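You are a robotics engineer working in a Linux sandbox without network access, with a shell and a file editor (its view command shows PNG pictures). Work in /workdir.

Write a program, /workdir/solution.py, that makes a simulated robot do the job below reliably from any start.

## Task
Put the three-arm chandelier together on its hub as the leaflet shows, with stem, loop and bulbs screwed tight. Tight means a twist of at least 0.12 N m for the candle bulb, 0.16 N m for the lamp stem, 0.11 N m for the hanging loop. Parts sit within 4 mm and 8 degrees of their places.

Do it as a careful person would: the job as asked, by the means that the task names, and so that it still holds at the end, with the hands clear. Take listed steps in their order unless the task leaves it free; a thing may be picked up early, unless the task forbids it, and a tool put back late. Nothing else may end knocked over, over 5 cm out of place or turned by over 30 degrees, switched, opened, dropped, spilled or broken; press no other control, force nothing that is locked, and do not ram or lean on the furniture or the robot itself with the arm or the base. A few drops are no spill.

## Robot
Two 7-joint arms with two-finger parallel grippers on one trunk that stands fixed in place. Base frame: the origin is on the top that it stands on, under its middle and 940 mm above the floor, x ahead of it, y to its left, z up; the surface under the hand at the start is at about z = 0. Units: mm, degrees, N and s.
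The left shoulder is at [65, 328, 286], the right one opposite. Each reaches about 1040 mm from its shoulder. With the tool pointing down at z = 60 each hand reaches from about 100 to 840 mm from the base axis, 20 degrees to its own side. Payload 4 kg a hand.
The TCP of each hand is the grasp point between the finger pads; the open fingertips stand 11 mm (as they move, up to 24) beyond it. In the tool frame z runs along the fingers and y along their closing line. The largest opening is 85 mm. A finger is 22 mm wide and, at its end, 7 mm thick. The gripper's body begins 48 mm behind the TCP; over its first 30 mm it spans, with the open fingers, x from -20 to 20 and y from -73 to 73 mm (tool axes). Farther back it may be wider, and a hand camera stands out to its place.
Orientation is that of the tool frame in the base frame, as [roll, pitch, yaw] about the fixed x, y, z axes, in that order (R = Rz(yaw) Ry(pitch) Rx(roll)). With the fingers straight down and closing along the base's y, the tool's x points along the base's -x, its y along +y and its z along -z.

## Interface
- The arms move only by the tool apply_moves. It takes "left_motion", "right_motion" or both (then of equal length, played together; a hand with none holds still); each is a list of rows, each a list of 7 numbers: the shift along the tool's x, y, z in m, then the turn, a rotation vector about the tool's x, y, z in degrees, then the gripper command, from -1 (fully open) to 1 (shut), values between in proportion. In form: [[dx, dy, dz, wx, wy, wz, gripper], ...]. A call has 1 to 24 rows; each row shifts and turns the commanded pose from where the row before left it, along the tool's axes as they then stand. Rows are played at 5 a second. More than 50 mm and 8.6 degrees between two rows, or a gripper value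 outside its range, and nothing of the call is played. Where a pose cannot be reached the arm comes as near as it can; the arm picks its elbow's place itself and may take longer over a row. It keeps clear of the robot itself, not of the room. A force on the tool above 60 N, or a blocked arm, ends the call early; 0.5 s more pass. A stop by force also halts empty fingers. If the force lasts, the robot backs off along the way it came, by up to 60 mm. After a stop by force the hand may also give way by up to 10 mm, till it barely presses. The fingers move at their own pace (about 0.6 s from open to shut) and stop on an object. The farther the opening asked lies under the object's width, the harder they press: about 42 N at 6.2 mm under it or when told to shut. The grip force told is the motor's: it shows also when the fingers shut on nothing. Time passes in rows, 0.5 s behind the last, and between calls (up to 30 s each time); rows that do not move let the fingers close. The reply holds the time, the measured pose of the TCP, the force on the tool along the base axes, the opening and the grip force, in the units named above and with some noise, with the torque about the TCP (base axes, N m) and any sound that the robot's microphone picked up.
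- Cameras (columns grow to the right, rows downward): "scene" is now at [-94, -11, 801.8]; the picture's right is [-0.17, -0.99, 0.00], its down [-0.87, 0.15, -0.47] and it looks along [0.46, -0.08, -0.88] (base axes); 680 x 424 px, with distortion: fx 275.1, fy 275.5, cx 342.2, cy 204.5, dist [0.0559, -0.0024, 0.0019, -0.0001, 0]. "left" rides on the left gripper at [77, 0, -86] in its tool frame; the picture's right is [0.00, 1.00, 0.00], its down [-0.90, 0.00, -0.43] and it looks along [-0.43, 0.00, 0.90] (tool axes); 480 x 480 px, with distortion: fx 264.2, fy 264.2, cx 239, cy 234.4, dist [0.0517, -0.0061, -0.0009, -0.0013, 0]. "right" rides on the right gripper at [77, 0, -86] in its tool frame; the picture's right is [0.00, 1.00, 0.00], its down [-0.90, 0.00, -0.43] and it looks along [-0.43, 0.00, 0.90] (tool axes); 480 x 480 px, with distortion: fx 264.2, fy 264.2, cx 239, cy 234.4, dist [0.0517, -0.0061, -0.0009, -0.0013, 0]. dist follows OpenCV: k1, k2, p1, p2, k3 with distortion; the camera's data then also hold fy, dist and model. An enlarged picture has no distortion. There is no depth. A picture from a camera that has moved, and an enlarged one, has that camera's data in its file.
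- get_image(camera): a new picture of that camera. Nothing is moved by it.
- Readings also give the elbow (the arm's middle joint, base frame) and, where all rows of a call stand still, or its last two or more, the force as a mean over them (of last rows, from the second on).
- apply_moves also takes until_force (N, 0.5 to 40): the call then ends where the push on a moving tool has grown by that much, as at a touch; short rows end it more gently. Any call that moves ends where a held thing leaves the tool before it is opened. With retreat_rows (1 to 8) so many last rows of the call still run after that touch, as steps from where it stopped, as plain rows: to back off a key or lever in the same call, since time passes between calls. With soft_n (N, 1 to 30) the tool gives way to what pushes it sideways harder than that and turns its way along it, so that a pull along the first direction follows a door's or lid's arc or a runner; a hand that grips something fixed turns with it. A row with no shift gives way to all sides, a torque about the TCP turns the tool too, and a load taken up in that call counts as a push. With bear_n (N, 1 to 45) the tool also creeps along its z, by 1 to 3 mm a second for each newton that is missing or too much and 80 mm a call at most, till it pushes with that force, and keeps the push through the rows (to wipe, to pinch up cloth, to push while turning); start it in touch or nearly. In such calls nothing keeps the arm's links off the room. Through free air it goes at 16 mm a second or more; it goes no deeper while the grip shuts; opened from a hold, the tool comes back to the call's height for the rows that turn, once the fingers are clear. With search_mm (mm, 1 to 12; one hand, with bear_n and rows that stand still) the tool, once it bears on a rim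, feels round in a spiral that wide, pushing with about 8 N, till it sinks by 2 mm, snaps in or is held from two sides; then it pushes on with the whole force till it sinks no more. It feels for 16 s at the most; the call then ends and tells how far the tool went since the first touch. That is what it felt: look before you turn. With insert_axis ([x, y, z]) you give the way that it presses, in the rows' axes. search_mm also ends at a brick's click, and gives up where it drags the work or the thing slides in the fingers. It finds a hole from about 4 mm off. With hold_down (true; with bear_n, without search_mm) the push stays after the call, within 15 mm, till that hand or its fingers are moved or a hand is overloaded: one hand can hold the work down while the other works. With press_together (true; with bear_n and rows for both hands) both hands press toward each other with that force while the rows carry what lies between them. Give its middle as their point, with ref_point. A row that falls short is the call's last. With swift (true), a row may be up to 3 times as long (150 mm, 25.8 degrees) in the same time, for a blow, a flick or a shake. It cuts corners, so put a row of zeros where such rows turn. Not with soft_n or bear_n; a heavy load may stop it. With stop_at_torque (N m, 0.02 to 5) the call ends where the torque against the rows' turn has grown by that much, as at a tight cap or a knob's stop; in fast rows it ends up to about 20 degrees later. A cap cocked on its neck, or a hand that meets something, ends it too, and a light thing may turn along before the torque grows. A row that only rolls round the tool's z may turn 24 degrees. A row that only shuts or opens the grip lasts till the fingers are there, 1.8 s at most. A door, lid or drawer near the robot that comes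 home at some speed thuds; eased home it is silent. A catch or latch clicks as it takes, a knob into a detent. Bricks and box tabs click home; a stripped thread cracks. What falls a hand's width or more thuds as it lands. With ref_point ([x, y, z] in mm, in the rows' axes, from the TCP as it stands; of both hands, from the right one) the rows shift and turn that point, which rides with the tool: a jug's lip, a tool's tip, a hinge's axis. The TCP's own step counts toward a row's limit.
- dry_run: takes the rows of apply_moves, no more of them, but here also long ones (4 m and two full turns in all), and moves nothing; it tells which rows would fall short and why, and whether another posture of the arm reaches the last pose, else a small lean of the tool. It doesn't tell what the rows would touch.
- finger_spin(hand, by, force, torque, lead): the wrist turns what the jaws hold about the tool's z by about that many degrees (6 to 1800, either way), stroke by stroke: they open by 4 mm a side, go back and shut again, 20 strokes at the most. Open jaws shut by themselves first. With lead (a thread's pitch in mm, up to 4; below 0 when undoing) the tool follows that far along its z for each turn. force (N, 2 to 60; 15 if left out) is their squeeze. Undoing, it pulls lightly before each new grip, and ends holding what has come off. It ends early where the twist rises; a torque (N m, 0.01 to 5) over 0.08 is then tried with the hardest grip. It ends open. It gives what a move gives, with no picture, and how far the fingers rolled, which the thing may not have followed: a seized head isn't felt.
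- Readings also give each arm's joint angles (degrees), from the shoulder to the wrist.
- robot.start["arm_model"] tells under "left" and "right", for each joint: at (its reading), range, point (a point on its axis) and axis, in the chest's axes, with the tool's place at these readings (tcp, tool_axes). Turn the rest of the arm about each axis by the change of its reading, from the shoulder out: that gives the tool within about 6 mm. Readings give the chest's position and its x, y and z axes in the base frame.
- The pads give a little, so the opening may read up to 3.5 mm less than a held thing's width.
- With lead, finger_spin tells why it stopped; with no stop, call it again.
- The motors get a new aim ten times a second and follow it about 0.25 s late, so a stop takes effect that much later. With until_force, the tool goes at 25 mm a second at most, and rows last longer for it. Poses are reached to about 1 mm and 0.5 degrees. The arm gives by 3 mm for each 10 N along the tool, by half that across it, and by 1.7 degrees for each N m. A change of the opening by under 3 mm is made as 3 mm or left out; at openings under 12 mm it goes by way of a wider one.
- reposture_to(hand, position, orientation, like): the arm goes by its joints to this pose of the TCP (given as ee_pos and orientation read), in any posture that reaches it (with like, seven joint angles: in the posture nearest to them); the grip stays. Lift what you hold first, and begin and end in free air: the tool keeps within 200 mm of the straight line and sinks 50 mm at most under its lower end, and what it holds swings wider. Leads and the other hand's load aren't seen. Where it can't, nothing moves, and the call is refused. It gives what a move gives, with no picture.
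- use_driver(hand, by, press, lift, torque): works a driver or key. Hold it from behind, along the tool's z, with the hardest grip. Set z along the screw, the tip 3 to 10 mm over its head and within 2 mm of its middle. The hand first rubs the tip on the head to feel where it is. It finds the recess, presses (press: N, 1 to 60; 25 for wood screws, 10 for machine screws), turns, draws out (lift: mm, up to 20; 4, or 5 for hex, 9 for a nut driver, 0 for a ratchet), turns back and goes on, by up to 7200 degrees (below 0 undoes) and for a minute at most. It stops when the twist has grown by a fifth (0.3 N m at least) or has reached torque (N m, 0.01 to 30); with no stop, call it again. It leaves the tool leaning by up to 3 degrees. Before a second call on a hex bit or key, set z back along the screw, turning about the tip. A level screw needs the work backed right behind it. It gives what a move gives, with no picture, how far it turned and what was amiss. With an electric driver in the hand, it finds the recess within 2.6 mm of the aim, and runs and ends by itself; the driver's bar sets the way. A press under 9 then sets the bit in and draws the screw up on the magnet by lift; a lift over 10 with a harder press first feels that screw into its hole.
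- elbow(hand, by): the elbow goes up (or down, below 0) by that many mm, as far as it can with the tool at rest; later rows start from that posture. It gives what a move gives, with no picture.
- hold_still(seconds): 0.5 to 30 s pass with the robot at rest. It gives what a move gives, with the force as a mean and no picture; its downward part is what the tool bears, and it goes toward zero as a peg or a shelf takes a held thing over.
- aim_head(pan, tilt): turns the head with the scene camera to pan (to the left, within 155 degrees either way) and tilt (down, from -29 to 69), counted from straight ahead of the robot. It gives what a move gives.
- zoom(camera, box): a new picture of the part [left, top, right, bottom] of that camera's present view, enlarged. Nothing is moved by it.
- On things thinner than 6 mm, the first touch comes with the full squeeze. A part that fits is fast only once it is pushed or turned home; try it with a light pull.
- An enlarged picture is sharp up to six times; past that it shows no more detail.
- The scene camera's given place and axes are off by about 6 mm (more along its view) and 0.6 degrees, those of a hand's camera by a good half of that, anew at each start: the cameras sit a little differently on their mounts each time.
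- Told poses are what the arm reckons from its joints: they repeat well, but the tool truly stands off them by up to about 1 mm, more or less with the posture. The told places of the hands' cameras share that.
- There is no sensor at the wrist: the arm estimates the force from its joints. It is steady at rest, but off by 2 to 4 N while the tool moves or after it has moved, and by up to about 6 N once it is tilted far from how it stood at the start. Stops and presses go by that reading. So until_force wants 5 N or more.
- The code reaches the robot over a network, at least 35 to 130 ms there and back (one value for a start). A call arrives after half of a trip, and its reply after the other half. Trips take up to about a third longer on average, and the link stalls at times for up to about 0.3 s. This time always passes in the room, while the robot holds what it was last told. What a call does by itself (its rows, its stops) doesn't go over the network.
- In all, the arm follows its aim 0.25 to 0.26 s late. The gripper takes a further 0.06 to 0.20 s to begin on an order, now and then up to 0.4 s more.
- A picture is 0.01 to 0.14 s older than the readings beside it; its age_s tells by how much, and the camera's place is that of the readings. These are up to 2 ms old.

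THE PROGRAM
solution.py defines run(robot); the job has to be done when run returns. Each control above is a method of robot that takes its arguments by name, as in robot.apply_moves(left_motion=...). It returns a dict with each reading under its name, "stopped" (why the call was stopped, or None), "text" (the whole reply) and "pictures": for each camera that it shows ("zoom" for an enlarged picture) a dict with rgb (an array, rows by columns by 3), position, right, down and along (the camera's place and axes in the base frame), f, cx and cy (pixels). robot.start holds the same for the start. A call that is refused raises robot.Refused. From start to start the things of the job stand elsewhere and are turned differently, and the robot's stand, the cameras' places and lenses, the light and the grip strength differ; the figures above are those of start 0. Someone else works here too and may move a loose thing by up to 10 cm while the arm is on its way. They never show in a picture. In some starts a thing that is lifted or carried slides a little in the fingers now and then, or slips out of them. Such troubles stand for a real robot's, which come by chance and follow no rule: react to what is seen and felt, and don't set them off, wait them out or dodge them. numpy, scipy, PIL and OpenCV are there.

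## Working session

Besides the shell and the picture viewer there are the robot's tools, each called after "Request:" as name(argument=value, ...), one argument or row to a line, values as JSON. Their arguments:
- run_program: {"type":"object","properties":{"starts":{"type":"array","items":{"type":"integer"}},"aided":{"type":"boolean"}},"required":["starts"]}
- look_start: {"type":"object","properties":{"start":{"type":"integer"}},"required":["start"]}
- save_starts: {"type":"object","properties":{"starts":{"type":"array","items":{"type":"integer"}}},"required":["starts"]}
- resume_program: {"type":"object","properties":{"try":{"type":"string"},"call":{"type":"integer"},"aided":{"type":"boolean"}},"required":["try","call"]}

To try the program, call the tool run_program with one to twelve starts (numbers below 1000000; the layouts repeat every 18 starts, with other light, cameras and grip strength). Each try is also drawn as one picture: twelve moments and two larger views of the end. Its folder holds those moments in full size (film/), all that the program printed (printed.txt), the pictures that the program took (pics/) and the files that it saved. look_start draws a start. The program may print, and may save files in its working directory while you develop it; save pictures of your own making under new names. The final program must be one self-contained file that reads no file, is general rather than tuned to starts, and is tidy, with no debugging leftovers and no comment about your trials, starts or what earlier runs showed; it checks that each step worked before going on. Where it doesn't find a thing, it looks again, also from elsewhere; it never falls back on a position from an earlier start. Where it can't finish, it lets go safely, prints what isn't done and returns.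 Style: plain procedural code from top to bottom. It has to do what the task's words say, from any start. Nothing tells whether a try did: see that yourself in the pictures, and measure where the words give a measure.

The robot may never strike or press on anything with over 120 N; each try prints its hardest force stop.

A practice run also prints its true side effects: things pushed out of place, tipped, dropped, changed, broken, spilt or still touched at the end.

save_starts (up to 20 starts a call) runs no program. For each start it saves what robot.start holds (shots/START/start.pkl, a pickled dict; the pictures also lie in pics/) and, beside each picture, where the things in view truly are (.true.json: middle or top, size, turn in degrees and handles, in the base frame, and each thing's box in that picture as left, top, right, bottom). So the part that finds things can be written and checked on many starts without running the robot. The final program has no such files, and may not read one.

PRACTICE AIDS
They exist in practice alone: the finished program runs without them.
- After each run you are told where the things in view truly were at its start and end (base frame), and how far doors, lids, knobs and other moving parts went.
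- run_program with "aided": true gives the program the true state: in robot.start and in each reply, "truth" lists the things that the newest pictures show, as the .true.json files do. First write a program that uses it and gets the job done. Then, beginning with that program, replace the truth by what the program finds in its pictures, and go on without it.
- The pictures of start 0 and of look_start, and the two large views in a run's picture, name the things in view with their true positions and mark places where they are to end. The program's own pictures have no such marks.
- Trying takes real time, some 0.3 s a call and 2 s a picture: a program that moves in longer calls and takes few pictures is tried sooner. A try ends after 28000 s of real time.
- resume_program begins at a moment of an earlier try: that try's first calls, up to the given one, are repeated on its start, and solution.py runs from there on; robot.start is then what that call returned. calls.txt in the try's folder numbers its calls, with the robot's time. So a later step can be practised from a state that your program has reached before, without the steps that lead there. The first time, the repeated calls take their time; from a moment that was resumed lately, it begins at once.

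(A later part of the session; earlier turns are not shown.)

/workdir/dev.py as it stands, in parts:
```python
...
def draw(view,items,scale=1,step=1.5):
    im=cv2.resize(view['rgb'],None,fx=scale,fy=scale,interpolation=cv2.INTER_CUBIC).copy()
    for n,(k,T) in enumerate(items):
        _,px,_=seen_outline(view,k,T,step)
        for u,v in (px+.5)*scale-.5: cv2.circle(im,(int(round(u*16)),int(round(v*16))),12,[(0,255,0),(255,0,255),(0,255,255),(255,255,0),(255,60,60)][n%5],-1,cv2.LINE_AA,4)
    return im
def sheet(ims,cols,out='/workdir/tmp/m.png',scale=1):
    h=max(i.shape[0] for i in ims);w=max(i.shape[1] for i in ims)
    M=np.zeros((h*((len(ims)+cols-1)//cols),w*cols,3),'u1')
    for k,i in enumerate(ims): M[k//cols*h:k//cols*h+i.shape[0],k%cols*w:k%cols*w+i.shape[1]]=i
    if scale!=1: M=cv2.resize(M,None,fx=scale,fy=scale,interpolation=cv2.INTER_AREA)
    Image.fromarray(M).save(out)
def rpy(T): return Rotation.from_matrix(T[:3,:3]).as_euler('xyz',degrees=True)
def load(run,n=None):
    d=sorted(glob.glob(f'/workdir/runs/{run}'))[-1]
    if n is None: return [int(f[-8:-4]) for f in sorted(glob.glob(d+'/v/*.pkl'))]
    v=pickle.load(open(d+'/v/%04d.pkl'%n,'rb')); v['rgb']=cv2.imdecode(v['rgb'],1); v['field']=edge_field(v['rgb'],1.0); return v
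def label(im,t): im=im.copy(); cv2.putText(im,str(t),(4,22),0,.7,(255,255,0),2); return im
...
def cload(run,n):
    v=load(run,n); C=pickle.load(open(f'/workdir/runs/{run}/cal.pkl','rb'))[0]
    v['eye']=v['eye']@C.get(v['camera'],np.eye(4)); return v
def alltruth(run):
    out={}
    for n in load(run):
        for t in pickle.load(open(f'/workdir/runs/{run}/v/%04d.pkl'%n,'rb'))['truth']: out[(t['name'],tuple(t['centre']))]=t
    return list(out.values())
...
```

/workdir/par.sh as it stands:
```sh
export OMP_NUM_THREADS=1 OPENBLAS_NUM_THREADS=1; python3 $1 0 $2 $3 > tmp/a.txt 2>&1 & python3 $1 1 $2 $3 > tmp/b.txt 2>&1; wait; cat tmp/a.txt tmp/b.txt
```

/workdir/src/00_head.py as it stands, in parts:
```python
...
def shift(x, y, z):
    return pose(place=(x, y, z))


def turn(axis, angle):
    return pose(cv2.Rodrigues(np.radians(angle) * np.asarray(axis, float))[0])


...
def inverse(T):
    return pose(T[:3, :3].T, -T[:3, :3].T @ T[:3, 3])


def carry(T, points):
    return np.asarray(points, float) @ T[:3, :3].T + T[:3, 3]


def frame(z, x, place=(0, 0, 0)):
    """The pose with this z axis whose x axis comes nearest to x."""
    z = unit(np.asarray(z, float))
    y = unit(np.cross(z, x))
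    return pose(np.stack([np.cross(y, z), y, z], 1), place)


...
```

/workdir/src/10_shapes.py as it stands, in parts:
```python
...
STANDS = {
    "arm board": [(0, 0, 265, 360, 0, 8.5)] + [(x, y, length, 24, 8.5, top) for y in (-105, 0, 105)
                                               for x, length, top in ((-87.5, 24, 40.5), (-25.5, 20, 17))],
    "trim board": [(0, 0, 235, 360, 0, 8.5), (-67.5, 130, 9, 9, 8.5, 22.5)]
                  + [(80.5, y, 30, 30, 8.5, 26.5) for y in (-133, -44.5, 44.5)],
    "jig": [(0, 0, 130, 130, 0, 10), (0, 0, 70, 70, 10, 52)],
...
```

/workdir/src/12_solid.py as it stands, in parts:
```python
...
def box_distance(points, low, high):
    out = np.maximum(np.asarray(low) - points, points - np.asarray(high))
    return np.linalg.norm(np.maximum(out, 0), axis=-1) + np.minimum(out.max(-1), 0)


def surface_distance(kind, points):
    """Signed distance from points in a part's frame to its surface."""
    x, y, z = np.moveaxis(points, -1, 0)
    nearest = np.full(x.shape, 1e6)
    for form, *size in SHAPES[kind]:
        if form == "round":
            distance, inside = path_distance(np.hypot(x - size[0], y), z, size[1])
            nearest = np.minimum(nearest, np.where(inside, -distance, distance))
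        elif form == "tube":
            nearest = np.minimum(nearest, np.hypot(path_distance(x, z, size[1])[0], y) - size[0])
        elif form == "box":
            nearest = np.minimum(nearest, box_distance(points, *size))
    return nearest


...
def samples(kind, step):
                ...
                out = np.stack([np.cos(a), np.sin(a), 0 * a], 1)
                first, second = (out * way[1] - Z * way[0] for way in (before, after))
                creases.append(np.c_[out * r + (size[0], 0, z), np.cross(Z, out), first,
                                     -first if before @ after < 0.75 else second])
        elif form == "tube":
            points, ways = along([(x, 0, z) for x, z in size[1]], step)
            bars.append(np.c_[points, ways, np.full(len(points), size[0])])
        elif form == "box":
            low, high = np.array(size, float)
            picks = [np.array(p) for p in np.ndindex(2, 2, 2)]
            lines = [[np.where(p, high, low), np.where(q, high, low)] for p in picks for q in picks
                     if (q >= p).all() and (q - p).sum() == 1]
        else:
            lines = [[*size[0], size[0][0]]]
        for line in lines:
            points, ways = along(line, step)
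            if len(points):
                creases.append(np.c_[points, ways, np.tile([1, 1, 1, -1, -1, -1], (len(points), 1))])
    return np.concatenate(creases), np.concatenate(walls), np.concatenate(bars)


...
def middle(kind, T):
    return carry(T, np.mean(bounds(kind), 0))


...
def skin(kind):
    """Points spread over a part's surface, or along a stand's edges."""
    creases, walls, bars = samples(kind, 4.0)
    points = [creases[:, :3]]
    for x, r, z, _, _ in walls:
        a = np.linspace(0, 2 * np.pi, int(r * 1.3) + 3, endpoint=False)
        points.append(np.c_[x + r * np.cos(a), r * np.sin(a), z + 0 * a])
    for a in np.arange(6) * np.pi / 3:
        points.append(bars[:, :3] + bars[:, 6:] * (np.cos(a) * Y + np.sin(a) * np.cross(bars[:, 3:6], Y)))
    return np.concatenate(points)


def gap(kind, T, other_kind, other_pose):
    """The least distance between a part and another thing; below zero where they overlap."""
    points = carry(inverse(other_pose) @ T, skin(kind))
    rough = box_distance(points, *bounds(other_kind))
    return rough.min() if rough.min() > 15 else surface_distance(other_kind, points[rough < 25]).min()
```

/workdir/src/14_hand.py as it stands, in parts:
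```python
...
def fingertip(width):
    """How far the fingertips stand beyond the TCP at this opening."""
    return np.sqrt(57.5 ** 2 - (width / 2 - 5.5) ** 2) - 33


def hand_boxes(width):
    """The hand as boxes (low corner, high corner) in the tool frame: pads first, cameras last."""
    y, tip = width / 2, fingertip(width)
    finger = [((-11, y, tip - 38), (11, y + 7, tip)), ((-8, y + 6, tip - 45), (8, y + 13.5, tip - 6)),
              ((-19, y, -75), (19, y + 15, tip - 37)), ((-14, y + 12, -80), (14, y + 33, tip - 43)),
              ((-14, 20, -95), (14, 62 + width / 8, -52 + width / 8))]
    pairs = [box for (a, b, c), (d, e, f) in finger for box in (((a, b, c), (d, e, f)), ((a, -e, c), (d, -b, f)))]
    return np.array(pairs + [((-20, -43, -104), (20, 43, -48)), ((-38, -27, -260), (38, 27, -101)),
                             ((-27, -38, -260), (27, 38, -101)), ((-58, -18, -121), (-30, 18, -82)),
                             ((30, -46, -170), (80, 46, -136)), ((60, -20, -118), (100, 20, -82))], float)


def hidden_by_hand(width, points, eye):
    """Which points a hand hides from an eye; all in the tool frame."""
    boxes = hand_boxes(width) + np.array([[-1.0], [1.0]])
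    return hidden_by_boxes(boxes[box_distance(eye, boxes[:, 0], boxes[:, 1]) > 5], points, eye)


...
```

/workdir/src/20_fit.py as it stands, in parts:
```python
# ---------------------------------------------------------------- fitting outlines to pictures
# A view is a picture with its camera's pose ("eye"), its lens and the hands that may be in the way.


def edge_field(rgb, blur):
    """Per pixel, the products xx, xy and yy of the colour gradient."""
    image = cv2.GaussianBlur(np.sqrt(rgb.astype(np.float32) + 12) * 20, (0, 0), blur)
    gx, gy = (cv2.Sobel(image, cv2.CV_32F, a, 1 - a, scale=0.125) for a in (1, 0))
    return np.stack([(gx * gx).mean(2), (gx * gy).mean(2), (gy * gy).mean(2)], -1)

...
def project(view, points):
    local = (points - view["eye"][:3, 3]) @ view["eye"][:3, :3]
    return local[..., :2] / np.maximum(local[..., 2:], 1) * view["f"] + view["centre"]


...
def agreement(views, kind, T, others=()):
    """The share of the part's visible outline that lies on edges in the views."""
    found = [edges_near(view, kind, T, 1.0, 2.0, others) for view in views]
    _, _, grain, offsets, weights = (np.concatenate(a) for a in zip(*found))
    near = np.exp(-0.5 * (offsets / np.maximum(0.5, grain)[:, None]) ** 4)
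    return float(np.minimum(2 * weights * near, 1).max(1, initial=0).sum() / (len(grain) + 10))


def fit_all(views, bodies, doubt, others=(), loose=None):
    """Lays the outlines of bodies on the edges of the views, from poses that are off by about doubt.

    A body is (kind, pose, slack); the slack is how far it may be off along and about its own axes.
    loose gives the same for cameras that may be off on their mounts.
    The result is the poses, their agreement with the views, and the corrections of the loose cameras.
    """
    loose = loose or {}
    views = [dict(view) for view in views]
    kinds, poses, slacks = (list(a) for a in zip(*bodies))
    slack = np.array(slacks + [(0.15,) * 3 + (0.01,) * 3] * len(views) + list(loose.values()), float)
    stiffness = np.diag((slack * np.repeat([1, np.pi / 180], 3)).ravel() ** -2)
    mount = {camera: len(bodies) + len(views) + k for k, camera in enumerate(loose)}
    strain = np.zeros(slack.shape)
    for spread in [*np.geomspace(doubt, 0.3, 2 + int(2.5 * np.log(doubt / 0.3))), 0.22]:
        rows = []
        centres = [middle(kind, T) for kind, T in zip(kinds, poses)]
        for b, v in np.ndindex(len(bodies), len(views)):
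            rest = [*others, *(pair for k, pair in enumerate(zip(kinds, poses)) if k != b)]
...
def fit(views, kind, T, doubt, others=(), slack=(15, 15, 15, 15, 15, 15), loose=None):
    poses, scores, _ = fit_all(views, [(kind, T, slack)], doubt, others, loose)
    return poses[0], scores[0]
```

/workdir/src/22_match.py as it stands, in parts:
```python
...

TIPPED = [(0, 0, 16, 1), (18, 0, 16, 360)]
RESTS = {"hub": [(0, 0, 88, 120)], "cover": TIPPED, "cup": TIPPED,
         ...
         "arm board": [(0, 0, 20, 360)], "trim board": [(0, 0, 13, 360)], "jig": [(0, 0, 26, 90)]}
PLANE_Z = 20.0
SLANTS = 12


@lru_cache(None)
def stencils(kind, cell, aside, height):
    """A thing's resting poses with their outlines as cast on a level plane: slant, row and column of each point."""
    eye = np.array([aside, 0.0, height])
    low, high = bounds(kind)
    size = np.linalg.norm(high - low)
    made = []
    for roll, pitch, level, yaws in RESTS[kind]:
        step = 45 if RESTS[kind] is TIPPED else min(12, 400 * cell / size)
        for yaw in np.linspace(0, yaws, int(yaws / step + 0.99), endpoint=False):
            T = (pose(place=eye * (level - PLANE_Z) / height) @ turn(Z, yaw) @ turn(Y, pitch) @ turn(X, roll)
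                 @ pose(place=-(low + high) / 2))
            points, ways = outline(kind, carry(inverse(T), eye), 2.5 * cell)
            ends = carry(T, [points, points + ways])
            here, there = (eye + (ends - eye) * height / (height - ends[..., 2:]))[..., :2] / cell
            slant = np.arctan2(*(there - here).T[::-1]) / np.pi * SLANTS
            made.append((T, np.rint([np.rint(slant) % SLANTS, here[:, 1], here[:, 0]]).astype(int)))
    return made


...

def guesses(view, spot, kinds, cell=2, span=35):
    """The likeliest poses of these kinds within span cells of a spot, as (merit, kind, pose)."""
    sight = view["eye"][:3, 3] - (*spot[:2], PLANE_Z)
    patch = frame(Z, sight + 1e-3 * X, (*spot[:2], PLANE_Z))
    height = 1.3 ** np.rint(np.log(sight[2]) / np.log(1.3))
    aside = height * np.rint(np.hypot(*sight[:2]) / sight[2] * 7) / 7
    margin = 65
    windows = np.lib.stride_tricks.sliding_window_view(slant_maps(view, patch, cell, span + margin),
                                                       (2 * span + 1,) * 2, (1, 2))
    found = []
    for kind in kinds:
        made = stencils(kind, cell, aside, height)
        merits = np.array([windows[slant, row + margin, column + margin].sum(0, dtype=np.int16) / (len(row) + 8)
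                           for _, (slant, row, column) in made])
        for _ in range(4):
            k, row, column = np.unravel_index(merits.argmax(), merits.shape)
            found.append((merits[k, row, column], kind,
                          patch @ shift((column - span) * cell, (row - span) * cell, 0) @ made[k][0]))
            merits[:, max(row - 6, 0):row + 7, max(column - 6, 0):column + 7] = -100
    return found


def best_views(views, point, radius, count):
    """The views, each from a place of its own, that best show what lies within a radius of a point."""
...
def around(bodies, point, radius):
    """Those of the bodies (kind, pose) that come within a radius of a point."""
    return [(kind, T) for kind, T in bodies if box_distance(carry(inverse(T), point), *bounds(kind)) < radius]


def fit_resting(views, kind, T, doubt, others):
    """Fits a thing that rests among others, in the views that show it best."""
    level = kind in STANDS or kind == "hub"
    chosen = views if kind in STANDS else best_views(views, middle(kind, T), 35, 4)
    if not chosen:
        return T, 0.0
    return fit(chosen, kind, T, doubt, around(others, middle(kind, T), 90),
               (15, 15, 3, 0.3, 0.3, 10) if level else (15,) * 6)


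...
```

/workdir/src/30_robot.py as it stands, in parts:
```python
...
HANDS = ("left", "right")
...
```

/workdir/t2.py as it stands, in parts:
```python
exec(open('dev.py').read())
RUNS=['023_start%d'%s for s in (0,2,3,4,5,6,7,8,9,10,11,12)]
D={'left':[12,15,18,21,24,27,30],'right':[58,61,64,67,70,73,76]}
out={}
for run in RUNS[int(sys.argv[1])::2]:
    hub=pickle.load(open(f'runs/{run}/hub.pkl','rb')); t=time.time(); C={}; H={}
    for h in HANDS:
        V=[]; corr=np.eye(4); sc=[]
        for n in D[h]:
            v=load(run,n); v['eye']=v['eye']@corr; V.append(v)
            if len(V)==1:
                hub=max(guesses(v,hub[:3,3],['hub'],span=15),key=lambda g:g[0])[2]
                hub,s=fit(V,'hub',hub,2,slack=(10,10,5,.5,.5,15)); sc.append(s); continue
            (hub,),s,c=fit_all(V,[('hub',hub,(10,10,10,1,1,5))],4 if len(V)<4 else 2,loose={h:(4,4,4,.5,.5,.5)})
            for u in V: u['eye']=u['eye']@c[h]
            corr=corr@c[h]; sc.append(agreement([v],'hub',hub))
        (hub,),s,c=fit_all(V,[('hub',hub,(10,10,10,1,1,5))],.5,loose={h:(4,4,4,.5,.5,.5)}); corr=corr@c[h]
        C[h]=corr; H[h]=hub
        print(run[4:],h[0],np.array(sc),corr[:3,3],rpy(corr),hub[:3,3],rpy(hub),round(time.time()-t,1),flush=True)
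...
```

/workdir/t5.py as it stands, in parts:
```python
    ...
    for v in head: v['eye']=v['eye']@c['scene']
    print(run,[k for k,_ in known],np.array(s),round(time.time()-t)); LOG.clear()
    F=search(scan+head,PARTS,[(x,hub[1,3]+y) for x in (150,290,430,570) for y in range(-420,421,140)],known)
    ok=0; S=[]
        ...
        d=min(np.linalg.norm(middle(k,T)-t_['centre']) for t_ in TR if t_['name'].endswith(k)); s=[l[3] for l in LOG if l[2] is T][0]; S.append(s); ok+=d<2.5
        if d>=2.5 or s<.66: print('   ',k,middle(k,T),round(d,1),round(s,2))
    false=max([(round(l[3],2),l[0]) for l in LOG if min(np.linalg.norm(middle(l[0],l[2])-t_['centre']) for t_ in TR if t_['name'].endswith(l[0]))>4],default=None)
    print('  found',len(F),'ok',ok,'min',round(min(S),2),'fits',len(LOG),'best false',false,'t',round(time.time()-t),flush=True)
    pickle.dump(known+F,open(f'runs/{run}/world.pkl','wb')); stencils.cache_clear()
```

View /workdir/tmp/m.png

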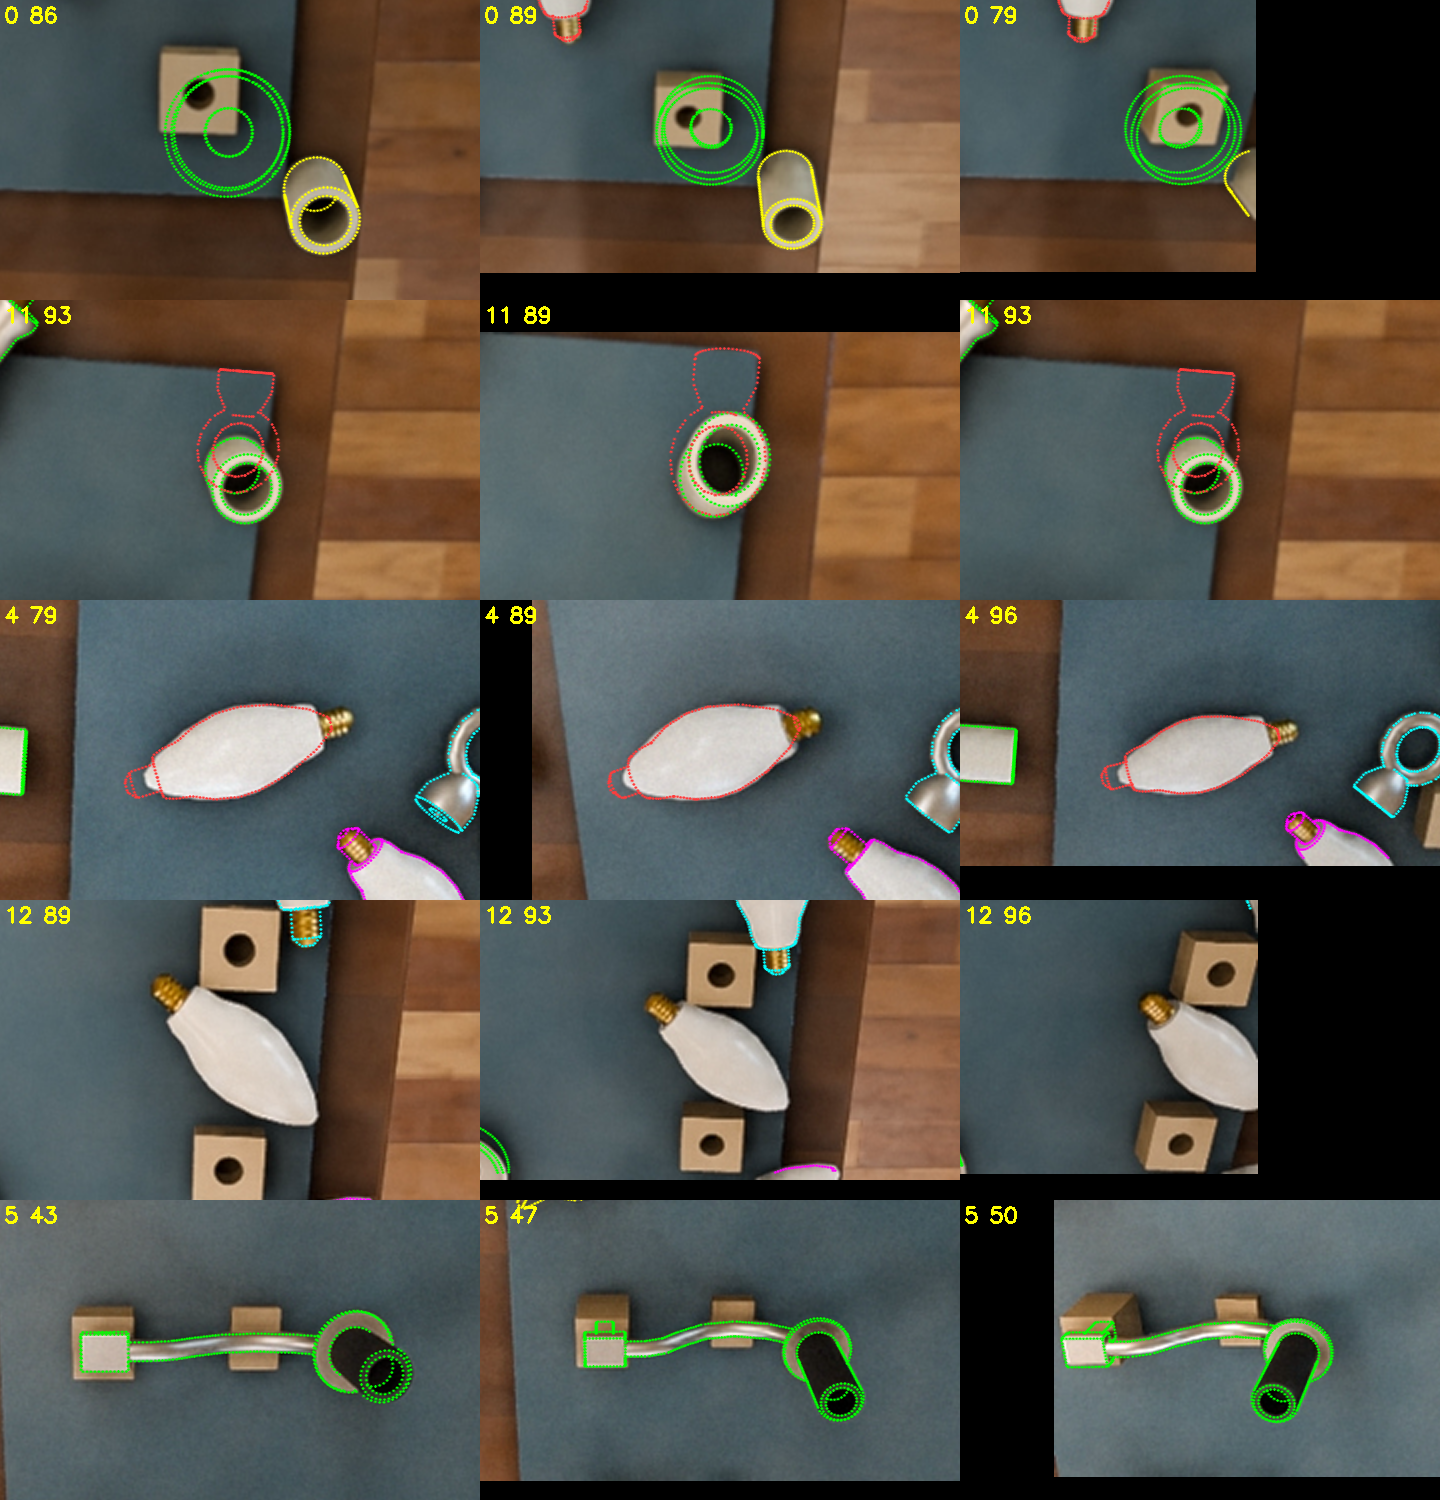

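```bash
cd /workdir && python3 - <<'E'
s=open('src/22_match.py').read()
a=s.index('def fit_resting')
s=s[:a]+'''def floor_under(points, bodies):
    """The height of the table, or of a stand's plate, under each point."""
    floor = np.zeros(len(points))
    for kind, T in bodies:
        if kind in STANDS:
            _, _, length, width, _, top = STANDS[kind][0]
            floor[(abs(carry(inverse(T), points)[:, :2]) < (length / 2 - 3, width / 2 - 3)).all(1)] = top
    return floor


def has_room(kind, T, others, overlap):
    """Whether a thing can be there without going deeper than overlap into the floor or another part."""
    points = carry(T, skin(kind))
    parts = [other for other in around(others, middle(kind, T), 80) if other[0] not in STANDS]
    return kind in STANDS or ((points[:, 2] - floor_under(points, others)).min() > -1.5 * overlap and all(
        min(gap(kind, T, *other), gap(*other, kind, T)) > -overlap
        and np.linalg.norm(middle(kind, T) - middle(*other)) > 8 for other in parts))


def fit_resting(views, kind, T, doubt, others):
    """Fits a thing that rests among others, in the views that show it best; tries it end for end, too."""
    views = views if kind in STANDS else best_views(views, middle(kind, T), 35, 4)
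    if not views:
        return T, 0.0
    others = around(others, middle(kind, T), 90)
    slack = (15, 15, 3, 0.3, 0.3, 10) if kind in (*STANDS, "hub") else (15,) * 6
    T, score = fit(views, kind, T, doubt, others, slack)
    if score > 0.22:
        T, score = fit(views, kind, T, doubt / 2, others, slack)
    if 0.22 < score < SURE and kind in WIDEST:
        flip = shift(0, 0, 2 * WIDEST[kind]) @ turn(X, 180)
        other, other_score = fit(views, kind, T @ flip, doubt, others, slack)
        if other_score > score + 0.05:
            return fit(views, kind, other, doubt / 2, others, slack)
    return T, score


def search(views, wanted, spots, known):
    """Looks round the spots for the wanted kinds; gives (kind, pose) for each thing that is found."""
    cell = 4 if wanted[0] in STANDS else 2
    ideas = sorted((idea for spot in spots for view in best_views(views, np.array([*spot[:2], PLANE_Z]), 40 * cell, 2)
                    for idea in guesses(view, spot, sorted(set(wanted)), cell)), key=lambda idea: -idea[0])
    wanted, found, doubtful = list(wanted), [], []

    def accept(kind, T):
        if kind in wanted and has_room(kind, T, known + found, 3):
            found.append((kind, T))
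            wanted.remove(kind)

    for _, kind, T in ideas:
        if kind in wanted and sum(other == kind for _, other, _ in doubtful) < 16 and has_room(kind, T, known + found, 9):
            T, score = fit_resting(views, kind, T, 2 * cell, known + found)
            if score > SURE:
                accept(kind, T)
            else:
                doubtful.append((score, kind, T))
    for score, kind, T in sorted(doubtful, key=lambda idea: -idea[0]):
        if score > LIKELY:
            accept(kind, T)
    return found


'''
s=s.replace('PLANE_Z = 20.0\n','WIDEST = {"bulb": 48, "stem": 43, "cup": 6.5, "cover": 8}\nSURE, LIKELY = 0.66, 0.48\nPLANE_Z = 20.0\n')
s=s.replace('@lru_cache(None)\ndef stencils','@lru_cache(120)\ndef stencils').replace("here[:, 0]]).astype(int)))","here[:, 0]]).astype(np.int16)))")
open('src/22_match.py','w').write(s)
s=open('src/20_fit.py').read()
s=s.replace("[(0.15,) * 3 + (0.01,) * 3] * len(views)","[(0.2,) * 3 + (0.06,) * 3] * len(views)")
open('src/20_fit.py','w').write(s)
s=open('t5.py').read()
s=s.replace("    print(run,[k","""    dance=[cload(run,n) for n in (15,18,21,27,30,61,64,67,73,76)]
    P,s,c=fit_all(head+scan+dance,[(k,T,(2,2,.5,.05,.05,.5)) for k,T in [(k,frame(Z,T[:3,0],(*T[:2,3],82 if k=='hub' else 0))) for k,T in known]],1.5,loose={c:(2,2,2,.3,.3,.3) for c in cameras})
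    known=[(k,T) for (k,_),T in zip(known,P)]
    for v in head+scan: v['eye']=v['eye']@c[v['camera']]
    print([np.r_[c[h][:3,3],rpy(c[h])] for h in HANDS])
    print(run,[k""").replace("d>=2.5 or s<.66","d>=2.5 or s<.58")
open('t5.py','w').write(s)
E
bash par.sh t2.py | awk '{print}' | cut -c1-140 | head -8; bash par.sh t5.py
```

```text
start0 l [0.33 0.83 0.87 0.87 0.85 0.77 0.87] [-3.09 -1.32 -0.73] [-0.03  0.03  0.42] [356.72   2.73  81.86] [ 0.17  0.06 57.78] 1.1
start0 r [0.83 0.8  0.73 0.85 0.8  0.81 0.84] [-0.28  1.09  6.4 ] [ 0.23  0.14 -0.37] [357.51   0.84  81.95] [-0.12  0.24 58.54] 2.1
start3 l [0.84 0.86 0.91 0.88 0.87 0.8  0.86] [ 0.9   3.51 -4.06] [-0.14 -0.32  0.23] [356.54   2.08  81.97] [ 0.12  0.13 57.87] 1.0
start3 r [0.85 0.86 0.74 0.89 0.83 0.87 0.82] [-3.56 -3.38  1.61] [-0.04  0.25 -0.24] [357.33   2.17  81.58] [ 0.03  0.12 58.24] 2.0
start5 l [0.85 0.85 0.86 0.85 0.83 0.85 0.87] [-1.34  0.   -2.7 ] [ 0.24 -0.26  0.54] [356.96   1.54  82.61] [-0.04  0.14 57.85] 1.0
start5 r [0.25 0.83 0.71 0.86 0.79 0.85 0.81] [ 2.24 -0.14 -7.75] [-0.17  0.55 -0.47] [356.8    1.46  82.34] [-0.07  0.2  58.36] 1.9
start7 l [0.82 0.81 0.85 0.85 0.85 0.8  0.84] [ 2.14  0.53 -2.13] [-0.06  0.27 -0.19] [356.9    1.87  82.06] [ 0.01  0.08 57.67] 0.9
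start7 r [0.8  0.82 0.8  0.85 0.81 0.86 0.82] [-4.76  2.44  7.59] [-0.06 -0.2  -0.27] [357.34   2.28  81.15] [-0.08  0.12 58.31] 1.9
[array([-0.53,  0.34, -0.32,  0.16,  0.13, -0.34]), array([ 0.61, -0.18, -0.02,  0.04, -0.23,  0.28])]
023_start0 ['hub', 'arm board', 'trim board', 'jig'] [0.75 0.81 0.72 0.84] 16
    stem [ 497.45 -162.02   23.93] 1.5 0.54
  found 14 ok 14 min 0.54 fits 61 best false (0.35, 'bulb') t 34
[array([-0.3 ,  0.3 , -0.77,  0.09,  0.06, -0.23]), array([ 0.45,  0.52, -1.19,  0.09, -0.09,  0.13])]
023_start3 ['hub', 'trim board', 'arm board', 'jig'] [0.77 0.76 0.74 0.82] 15
  found 15 ok 15 min 0.63 fits 45 best false (0.41, 'stem') t 31
[array([-0.22,  0.77, -0.12,  0.21,  0.03, -0.2 ]), array([ 0.77,  0.59, -0.31,  0.12, -0.17,  0.23])]
023_start5 ['hub', 'arm board', 'trim board', 'jig'] [0.77 0.74 0.69 0.84] 15
    loop [ 273.11 -366.36   16.89] 2.6 0.81
  found 15 ok 14 min 0.62 fits 51 best false (0.51, 'sleeve') t 31
[array([-0.73,  0.67, -0.57,  0.13,  0.17, -0.42]), array([ 0.64,  0.84, -0.92,  0.06, -0.09,  0.12])]
023_start7 ['hub', 'arm board', 'trim board', 'jig'] [0.77 0.8  0.71 0.84] 15
    loop [ 532.3  -311.87   12.14] 2.6 0.87
  found 15 ok 14 min 0.62 fits 44 best false (0.32, 'stem') t 28
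[array([-0.52,  0.57, -0.55,  0.14,  0.1 , -0.3 ]), array([ 0.94,  0.8 , -1.21,  0.06, -0.24,  0.35])]
023_start9 ['hub', 'trim board', 'arm board', 'jig'] [0.77 0.76 0.79 0.84] 15
    sleeve [ 156.27 -478.63   20.84] 2.5 0.92
    loop [ 527.57 -438.94   15.08] 5.1 0.66
  found 15 ok 13 min 0.59 fits 58 best false (0.66, 'loop') t 31
[array([-0.02,  0.13,  0.1 ,  0.05,  0.02, -0.08]), array([ 1.16,  0.56, -0.4 ,  0.14, -0.2 ,  0.44])]
023_start11 ['hub', 'arm board', 'trim board', 'jig'] [0.72 0.71 0.73 0.82] 16
  found 15 ok 15 min 0.59 fits 44 best false (0.71, 'loop') t 28
[array([-0.17,  0.29, -0.03,  0.08,  0.02, -0.11]), array([ 0.78,  0.58, -1.28,  0.03, -0.09,  0.17])]
023_start2 ['hub', 'arm board', 'trim board', 'jig'] [0.73 0.77 0.7  0.84] 16
  found 15 ok 15 min 0.59 fits 61 best false (0.56, 'sleeve') t 34
[array([-0.07,  0.7 , -0.83,  0.1 , -0.  , -0.21]), array([ 0.75,  0.92, -1.01,  0.15, -0.08,  0.19])]
023_start4 ['hub', 'arm board', 'trim board', 'jig'] [0.75 0.82 0.73 0.84] 15
  found 15 ok 15 min 0.6 fits 47 best false (0.39, 'arm') t 30
[array([ 0.09,  0.73, -0.76,  0.07, -0.06, -0.04]), array([ 0.66,  0.64, -0.45,  0.12, -0.13,  0.21])]
023_start6 ['hub', 'arm board', 'trim board', 'jig'] [0.76 0.72 0.73 0.82] 15
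    arm [375.3  124.74  15.77] 1.8 0.57
  found 15 ok 15 min 0.57 fits 46 best false (0.48, 'sleeve') t 30
[array([-0.13,  0.14, -0.34,  0.09,  0.02, -0.18]), array([ 0.64,  0.14, -0.69,  0.07, -0.1 ,  0.17])]
023_start8 ['hub', 'trim board', 'arm board', 'jig'] [0.76 0.71 0.78 0.82] 15
  found 14 ok 14 min 0.65 fits 45 best false (0.55, 'arm') t 29
[array([-0.74,  0.36, -1.1 ,  0.09,  0.16, -0.35]), array([ 0.58,  0.21, -0.63,  0.04, -0.14,  0.21])]
023_start10 ['hub', 'arm board', 'trim board', 'jig'] [0.76 0.83 0.71 0.84] 16
  found 15 ok 15 min 0.63 fits 55 best false (0.55, 'sleeve') t 31
[array([-0.4 ,  0.35, -0.26,  0.16,  0.08, -0.34]), array([ 1.02,  0.48, -0.86,  0.09, -0.26,  0.24])]
023_start12 ['hub', 'arm board', 'trim board', 'jig'] [0.77 0.78 0.74 0.85] 15
  found 14 ok 14 min 0.66 fits 45 best false (0.48, 'bulb') t 28
```

```bash
cd /workdir && cat > t6.py <<'E'
exec(open('dev.py').read())
ims=[]
for s in (0,8,12,9):
    run=f'023_start{s}'; W=pickle.load(open(f'runs/{run}/world.pkl','rb'))
    scan=[cload(run,n) for n in (33,37,40,43,47,50,79,83,86,89,93,96)]
    for t in alltruth(run):
        k=t['name'].split()[-1]; p=np.array(t['centre'])
        if k in WIDEST or k in('arm','loop','sleeve'):
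            if min([np.linalg.norm(middle(kk,T)-p) for kk,T in W if kk==k],default=99)>4:
                B=best_views(scan,p,35,3); print(s,t['name'],p,t['yaw'],t['tilt'])
                for v in (B+B)[:3]:
                    print([(round(m),np.round(middle(k,T)-p),np.round(rpy(T)),round(fit_resting(scan,k,T,4,W[:4])[1],2)) for m,_,T in guesses(v,p,[k])[:2]])
                    im=draw(v,W[4:],2); u,w=(project(v,np.array(p,float))*2).astype(int); im=np.pad(im,((200,200),(240,240),(0,0)))[w+50:w+350,u:u+480]; ims.append(label(im,f'{s} {v["n"]}'))
sheet(ims,3)
E
python3 t6.py
```

```text
0 candle bulb [ 504. -347.   26.] -72.0 90
[(59, array([-1., -2., -2.]), array([ 88.,   0., 108.]), 0.78), (40, array([13.,  1.,  4.]), array([ 68.,   0., -76.]), 0.8)]
[(43, array([ 1., -2., -2.]), array([ 88.,   0., 104.]), 0.78), (30, array([-73.,  41.,  29.]), array([  0.,   0., 176.]), 0.38)]
[(29, array([7., 2., 4.]), array([ 68.,  -0., 114.]), 0.78), (22, array([-43.,  66.,  -2.]), array([ 88.,   0., 178.]), 0.17)]
8 lamp stem [ 514. -451.   25.] 45.0 90
[(44, array([ 0.,  0., -3.]), array([90.,  0., 49.]), 0.68), (32, array([52., 68., 40.]), array([ 0.,  0., 23.]), 0.2)]
[(44, array([ 0.,  0., -3.]), array([90.,  0., 49.]), 0.68), (32, array([52., 68., 40.]), array([ 0.,  0., 23.]), 0.2)]
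12 candle bulb [ 355. -346.   26.] -40.0 90
[(59, array([ 1., -2., -2.]), array([ 88.,   0., -38.]), 0.71), (30, array([-12., -12.,  -2.]), array([ 88.,   0., 130.]), 0.73)]
[(53, array([-0., -2., -2.]), array([ 88.,   0., -36.]), 0.71), (31, array([ -7., -16.,   4.]), array([ 68.,   0., 124.]), 0.72)]
[(47, array([ 0., -3., -2.]), array([ 88.,   0., -43.]), 0.71), (32, array([ -8., -14.,  -2.]), array([ 88.,   0., 141.]), 0.72)]
9 hanging loop [ 523. -441.   16.] -132.0 97
[(59, array([4., 1., 0.]), array([ 102.,    0., -132.]), 0.89), (33, array([-10.,   1.,   0.]), array([102.,   0., 112.]), 0.28)]
[(33, array([2., 0., 0.]), array([ 102.,    0., -150.]), 0.89), (28, array([-12.,   4.,   0.]), array([102.,   0., 105.]), 0.55)]
[(59, array([4., 1., 0.]), array([ 102.,    0., -132.]), 0.89), (33, array([-10.,   1.,   0.]), array([102.,   0., 112.]), 0.28)]
```

View /workdir/tmp/m.png

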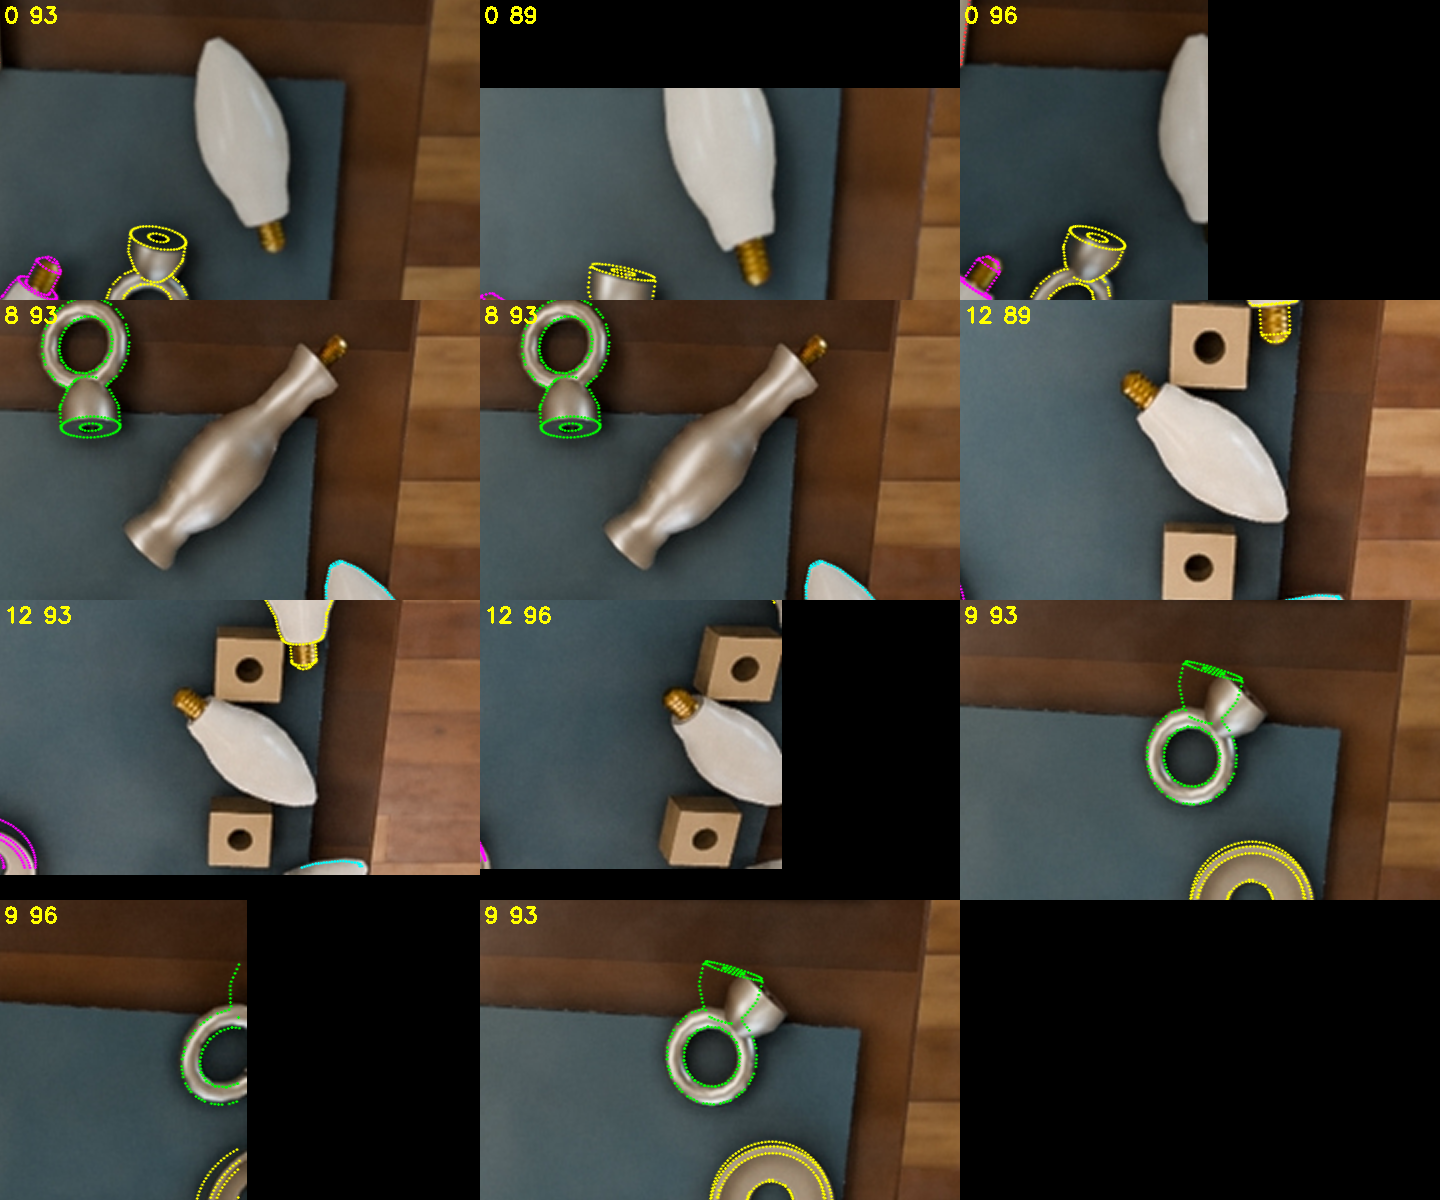

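```bash
cd /workdir && python3 - <<'E'
s=open('src/22_match.py').read()
s=s.replace("SURE, LIKELY = 0.66, 0.48\n","").replace("cell=2, span=35","cell=2, span=43")
s=s.replace('''TIPPED = [(0, 0, 16, 1), (18, 0, 16, 360)]''','''TIPPED = [(0, 0, 16, 1), (18, 0, 16, 360), (180, 0, 16, 1)]''')
a=s.index('def search')
s=s[:a]+'''def search(views, wanted, spots, known):
    """Looks round the spots for the wanted kinds; gives (kind, pose) for each thing that is found."""
    wanted, found, doubtful = list(wanted), [], []
    cell = 4 if set(wanted) & set(STANDS) else 2

    def accept(kind, T):
        if kind in wanted and has_room(kind, T, known + found, 3):
            found.append((kind, T))
            wanted.remove(kind)

    for rank in range(3):
        ideas = [idea for spot in spots if wanted
                 for view in best_views(views, np.array([*spot[:2], PLANE_Z]), 40 * cell, rank + 1)[rank:]
                 for idea in guesses(view, spot, sorted(set(wanted)), cell)]
        tried = []
        for _, kind, T in sorted(ideas, key=lambda idea: -idea[0]):
            if kind in wanted and tried.count(kind) < 14 and has_room(kind, T, known + found, 9):
                tried.append(kind)
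                T, score = fit_resting(views, kind, T, 2 * cell, known + found)
                if score > SURE:
                    accept(kind, T)
                elif score > LIKELY:
                    doubtful.append((score, kind, T))
    for _, kind, T in sorted(doubtful, key=lambda idea: -idea[0]):
        accept(kind, T)
    return found


'''
open('src/22_match.py','w').write(s)
s=open('src/20_fit.py').read()
s=s.replace('''may be in the way.

''','''may be in the way.

# The share of its outline that shows as edges on each kind of thing; bright metal shows the least.
SHOWING = {"arm": 0.62, "stem": 0.6, "bulb": 0.72, "cup": 0.76, "cover": 0.78, "sleeve": 0.84, "loop": 0.82, "hub": 0.75,
           "arm board": 0.7, "trim board": 0.65, "jig": 0.75}
SURE, LIKELY, ABSENT = 0.88, 0.72, 0.5

''',1)
s=s.replace('"""The share of the part\'s visible outline that lies on edges in the views."""','"""How well the part\'s visible outline lies on edges in the views; about 1 where the pose is right."""')
s=s.replace("/ (len(grain) + 10))","/ (len(grain) + 10) / SHOWING[kind])")
open('src/20_fit.py','w').write(s)
s=open('src/12_solid.py').read()
s=s.replace('''            low, high = np.array(size, float)
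            picks = [np.array(p) for p in np.ndindex(2, 2, 2)]
            lines = [[np.where(p, high, low), np.where(q, high, low)] for p in picks for q in picks
                     if (q >= p).all() and (q - p).sum() == 1]
''','''            lines = box_edges(*size)
''').replace('''def surface_distance''','''def box_edges(low, high):
    picks = [np.array(p) for p in np.ndindex(2, 2, 2)]
    return [(np.where(p, high, low), np.where(q, high, low)) for p in picks for q in picks
            if (q >= p).all() and (q - p).sum() == 1]


def surface_distance''',1)
s=s.replace('''    return np.concatenate(points)


def gap''','''    for x, y, length, width, _, top in STANDS.get(kind, [])[1:]:
        points.append(np.mgrid[x - length / 2:x + length / 2:6, y - width / 2:y + width / 2:6, top:top + 1].reshape(3, -1).T)
    return np.concatenate(points)


def gap''').replace("or along a stand's edges.","or over a stand's edges and the tops of its blocks.")
open('src/12_solid.py','w').write(s)
s=open('src/14_hand.py').read()
s=s.replace('def hand_boxes','@lru_cache(200)\ndef hand_boxes')
s=s.replace('''def hidden_by_hand''','''@lru_cache(200)
def hand_skin(width, step):
    """Points along the edges of the hand's boxes."""
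    return np.unique(np.concatenate([np.linspace(a, b, int(np.linalg.norm(b - a) / step) + 2)
                                     for box in hand_boxes(width) for a, b in box_edges(*box)]), axis=0)


def hand_gap(tool, width, points, back=0.0):
    """How near the points come to a hand that backs off this far; all but its fingertips get 2 mm more room."""
    boxes = hand_boxes(width)
    low, high = boxes[:, 0] - back * Z, boxes[:, 1]
    points = carry(inverse(tool), points)
    points = points[((points > low.min(0) - 25) & (points < high.max(0) + 25)).all(1)]
    return (box_distance(points[:, None], low, high) - 2 * (np.arange(len(boxes)) > 3)).min(initial=25)


def hidden_by_hand''',1)
open('src/14_hand.py','w').write(s)
s=open('t5.py').read()
a=s.index("    dance="); b=s.index("    print(run,[k")
s=s[:a]+s[b:]
s=s.replace("for x in (150,290,430,570) for y in range(-420,421,140)","for x in range(130,620,120) for y in range(-420,421,120)").replace("d>=2.5 or s<.58","d>=3.5 or s<.88").replace("d<2.5","d<3.5").replace("; stencils.cache_clear()","")
open('t5.py','w').write(s)
E
bash par.sh t5.py
cat > t6.py <<'E'
exec(open('dev.py').read())
def G(x,z,w,th,ph,d): return shift(x,0,z)@turn(Z,ph)@turn(Y,th)@frame(-Z,X)@shift(0,0,d-fingertip(w))
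def hh(A,a,B,b,extra):
    return [round(min(hand_gap(P,p+extra,carry(Q,hand_skin(q,4)),100),hand_gap(Q,q,carry(P,hand_skin(p+extra,4)))),1) for P,p,Q,q in ((A,a,B,b),(B,b,A,a))]
for name,(x,z,w,ph,d),r in (('bulb',(0,46,35,0,12),(0,47,35,0,90,12)),('bulb',(0,46,35,0,12),(0,47,35,0,90,8)),('stem',(0,41,32,0,12),(0,50,32,0,90,4.5)),('loop',(0,6,24,90,8),(0,33,7,0,0,12.5)),('loop',(0,3,24,90,8),(0,33,7,0,0,11)),('arm',(96,36,19,90,8),(3,4,14,0,0,3.3)),('arm',(96,36,19,90,8),(3,4,14,0,180,3.3)),('sleeve',(0,14,27,0,9),(0,40,27,0,90,9))):
    t=time.time();print(name,[(th,hh(G(x,z,w,th,ph,d),w,G(*r),r[2],12)) for th in (-120,-90,60,75,90,105,120,135)],round((time.time()-t)/8,3))
E
python3 t6.py | sed 's/np.float64//g'
```

```text
023_start0 ['hub', 'arm board', 'trim board', 'jig'] [0.79 1.15 0.97 1.07] 8
    stem [ 497.14 -162.65   21.77] 3.6 0.92
    cup [ 388.82 -138.82   10.86] 2.2 0.88
  found 15 ok 14 min 0.88 fits 60 best false (0.96, 'cup') t 30
023_start3 ['hub', 'arm board', 'trim board', 'jig'] [0.84 0.98 1.2  1.13] 8
  found 15 ok 15 min 0.93 fits 29 best false (1.03, 'cup') t 19
023_start5 ['hub', 'arm board', 'trim board', 'jig'] [0.83 0.97 0.88 1.04] 8
  found 15 ok 15 min 0.9 fits 31 best false (1.08, 'cup') t 20
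023_start7 ['hub', 'arm board', 'trim board', 'jig'] [0.81 1.14 0.96 1.13] 8
  found 15 ok 15 min 0.9 fits 22 best false (0.99, 'cup') t 16
023_start9 ['hub', 'trim board', 'arm board', 'jig'] [0.88 0.98 1.12 1.12] 8
    loop [ 526.26 -441.83   13.43] 4.2 0.98
    stem [ 450.42 -195.58   13.33] 3.9 0.95
  found 15 ok 13 min 0.95 fits 18 best false (1.11, 'cover') t 15
023_start11 ['hub', 'arm board', 'trim board', 'jig'] [0.85 0.93 1.08 1.16] 8
    loop [ 525.54 -158.28   13.97] 2.5 0.79
  found 15 ok 15 min 0.79 fits 86 best false (1.05, 'cup') t 29
023_start2 ['hub', 'arm board', 'trim board', 'jig'] [0.83 1.06 0.96 1.16] 8
  found 15 ok 15 min 0.93 fits 43 best false (1.02, 'cup') t 25
023_start4 ['hub', 'arm board', 'trim board', 'jig'] [0.83 1.18 1.01 1.16] 8
    cup [ 215.48 -140.11   13.76] 1.6 0.86
  found 15 ok 15 min 0.86 fits 56 best false (1.01, 'cup') t 29
023_start6 ['hub', 'arm board', 'trim board', 'jig'] [0.84 1.02 0.97 1.05] 8
  found 15 ok 15 min 0.88 fits 16 best false (0.37, 'arm') t 16
023_start8 ['hub', 'trim board', 'arm board', 'jig'] [0.94 0.87 1.14 1.12] 8
    loop [ 545.65 -387.1    11.98] 0.4 0.88
  found 15 ok 15 min 0.88 fits 76 best false (1.08, 'cover') t 27
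023_start10 ['hub', 'arm board', 'trim board', 'jig'] [0.9  1.19 0.89 1.11] 8
  found 15 ok 15 min 0.9 fits 24 best false (1.02, 'cover') t 17
023_start12 ['hub', 'arm board', 'trim board', 'jig'] [0.84 1.11 1.08 1.16] 8
  found 15 ok 15 min 0.88 fits 19 best false (1.08, 'cup') t 16
bulb [(-120, [(10.5), (4.5)]), (-90, [(6.3), (4.5)]), (60, [(-12.4), (-16.0)]), (75, [(-0.5), (-4.1)]), (90, [(6.3), (4.5)]), (105, [(10.5), (4.5)]), (120, [(10.5), (4.5)]), (135, [(10.6), (4.5)])] 0.006
bulb [(-120, [(10.6), (4.5)]), (-90, [(9.9), (4.5)]), (60, [(-16.0), (-16.0)]), (75, [(0.0), (-0.4)]), (90, [(9.9), (4.5)]), (105, [(10.6), (4.5)]), (120, [(10.6), (4.5)]), (135, [(11.2), (4.5)])] 0.004
stem [(-120, [(11.0), (3.8)]), (-90, [(9.5), (3.0)]), (60, [(-16.0), (-16.0)]), (75, [(7.3), (3.0)]), (90, [(9.5), (3.0)]), (105, [(10.3), (3.0)]), (120, [(11.0), (3.8)]), (135, [(11.5), (9.2)])] 0.005
loop [(-120, [(7.7), (6.5)]), (-90, [(7.8), (3.7)]), (60, [(-8.9), (-10.4)]), (75, [(7.0), (1.0)]), (90, [(7.8), (3.7)]), (105, [(7.3), (5.1)]), (120, [(7.7), (6.5)]), (135, [(7.3), (6.1)])] 0.006
loop [(-120, [(9.7), (9.9)]), (-90, [(10.6), (7.4)]), (60, [(-6.7), (-8.2)]), (75, [(8.4), (2.0)]), (90, [(10.6), (7.4)]), (105, [(9.6), (8.0)]), (120, [(9.7), (9.9)]), (135, [(9.4), (9.3)])] 0.003
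arm [(-120, [(25.0), (25.0)]), (-90, [(25.0), (22.8)]), (60, [(7.2), (9.2)]), (75, [(13.2), (13.7)]), (90, [(25.0), (22.8)]), (105, [(25.0), (25.0)]), (120, [(25.0), (25.0)]), (135, [(25.0), (25.0)])] 0.006
arm [(-120, [(25.0), (25.0)]), (-90, [(25.0), (22.8)]), (60, [(7.2), (9.2)]), (75, [(13.2), (13.7)]), (90, [(25.0), (22.8)]), (105, [(25.0), (25.0)]), (120, [(25.0), (25.0)]), (135, [(25.0), (25.0)])] 0.002
sleeve [(-120, [(13.5), (14.7)]), (-90, [(10.1), (0.9)]), (60, [(-11.1), (-12.6)]), (75, [(7.0), (0.5)]), (90, [(10.1), (0.9)]), (105, [(12.3), (7.3)]), (120, [(13.5), (14.7)]), (135, [(13.6), (15.8)])] 0.004
```

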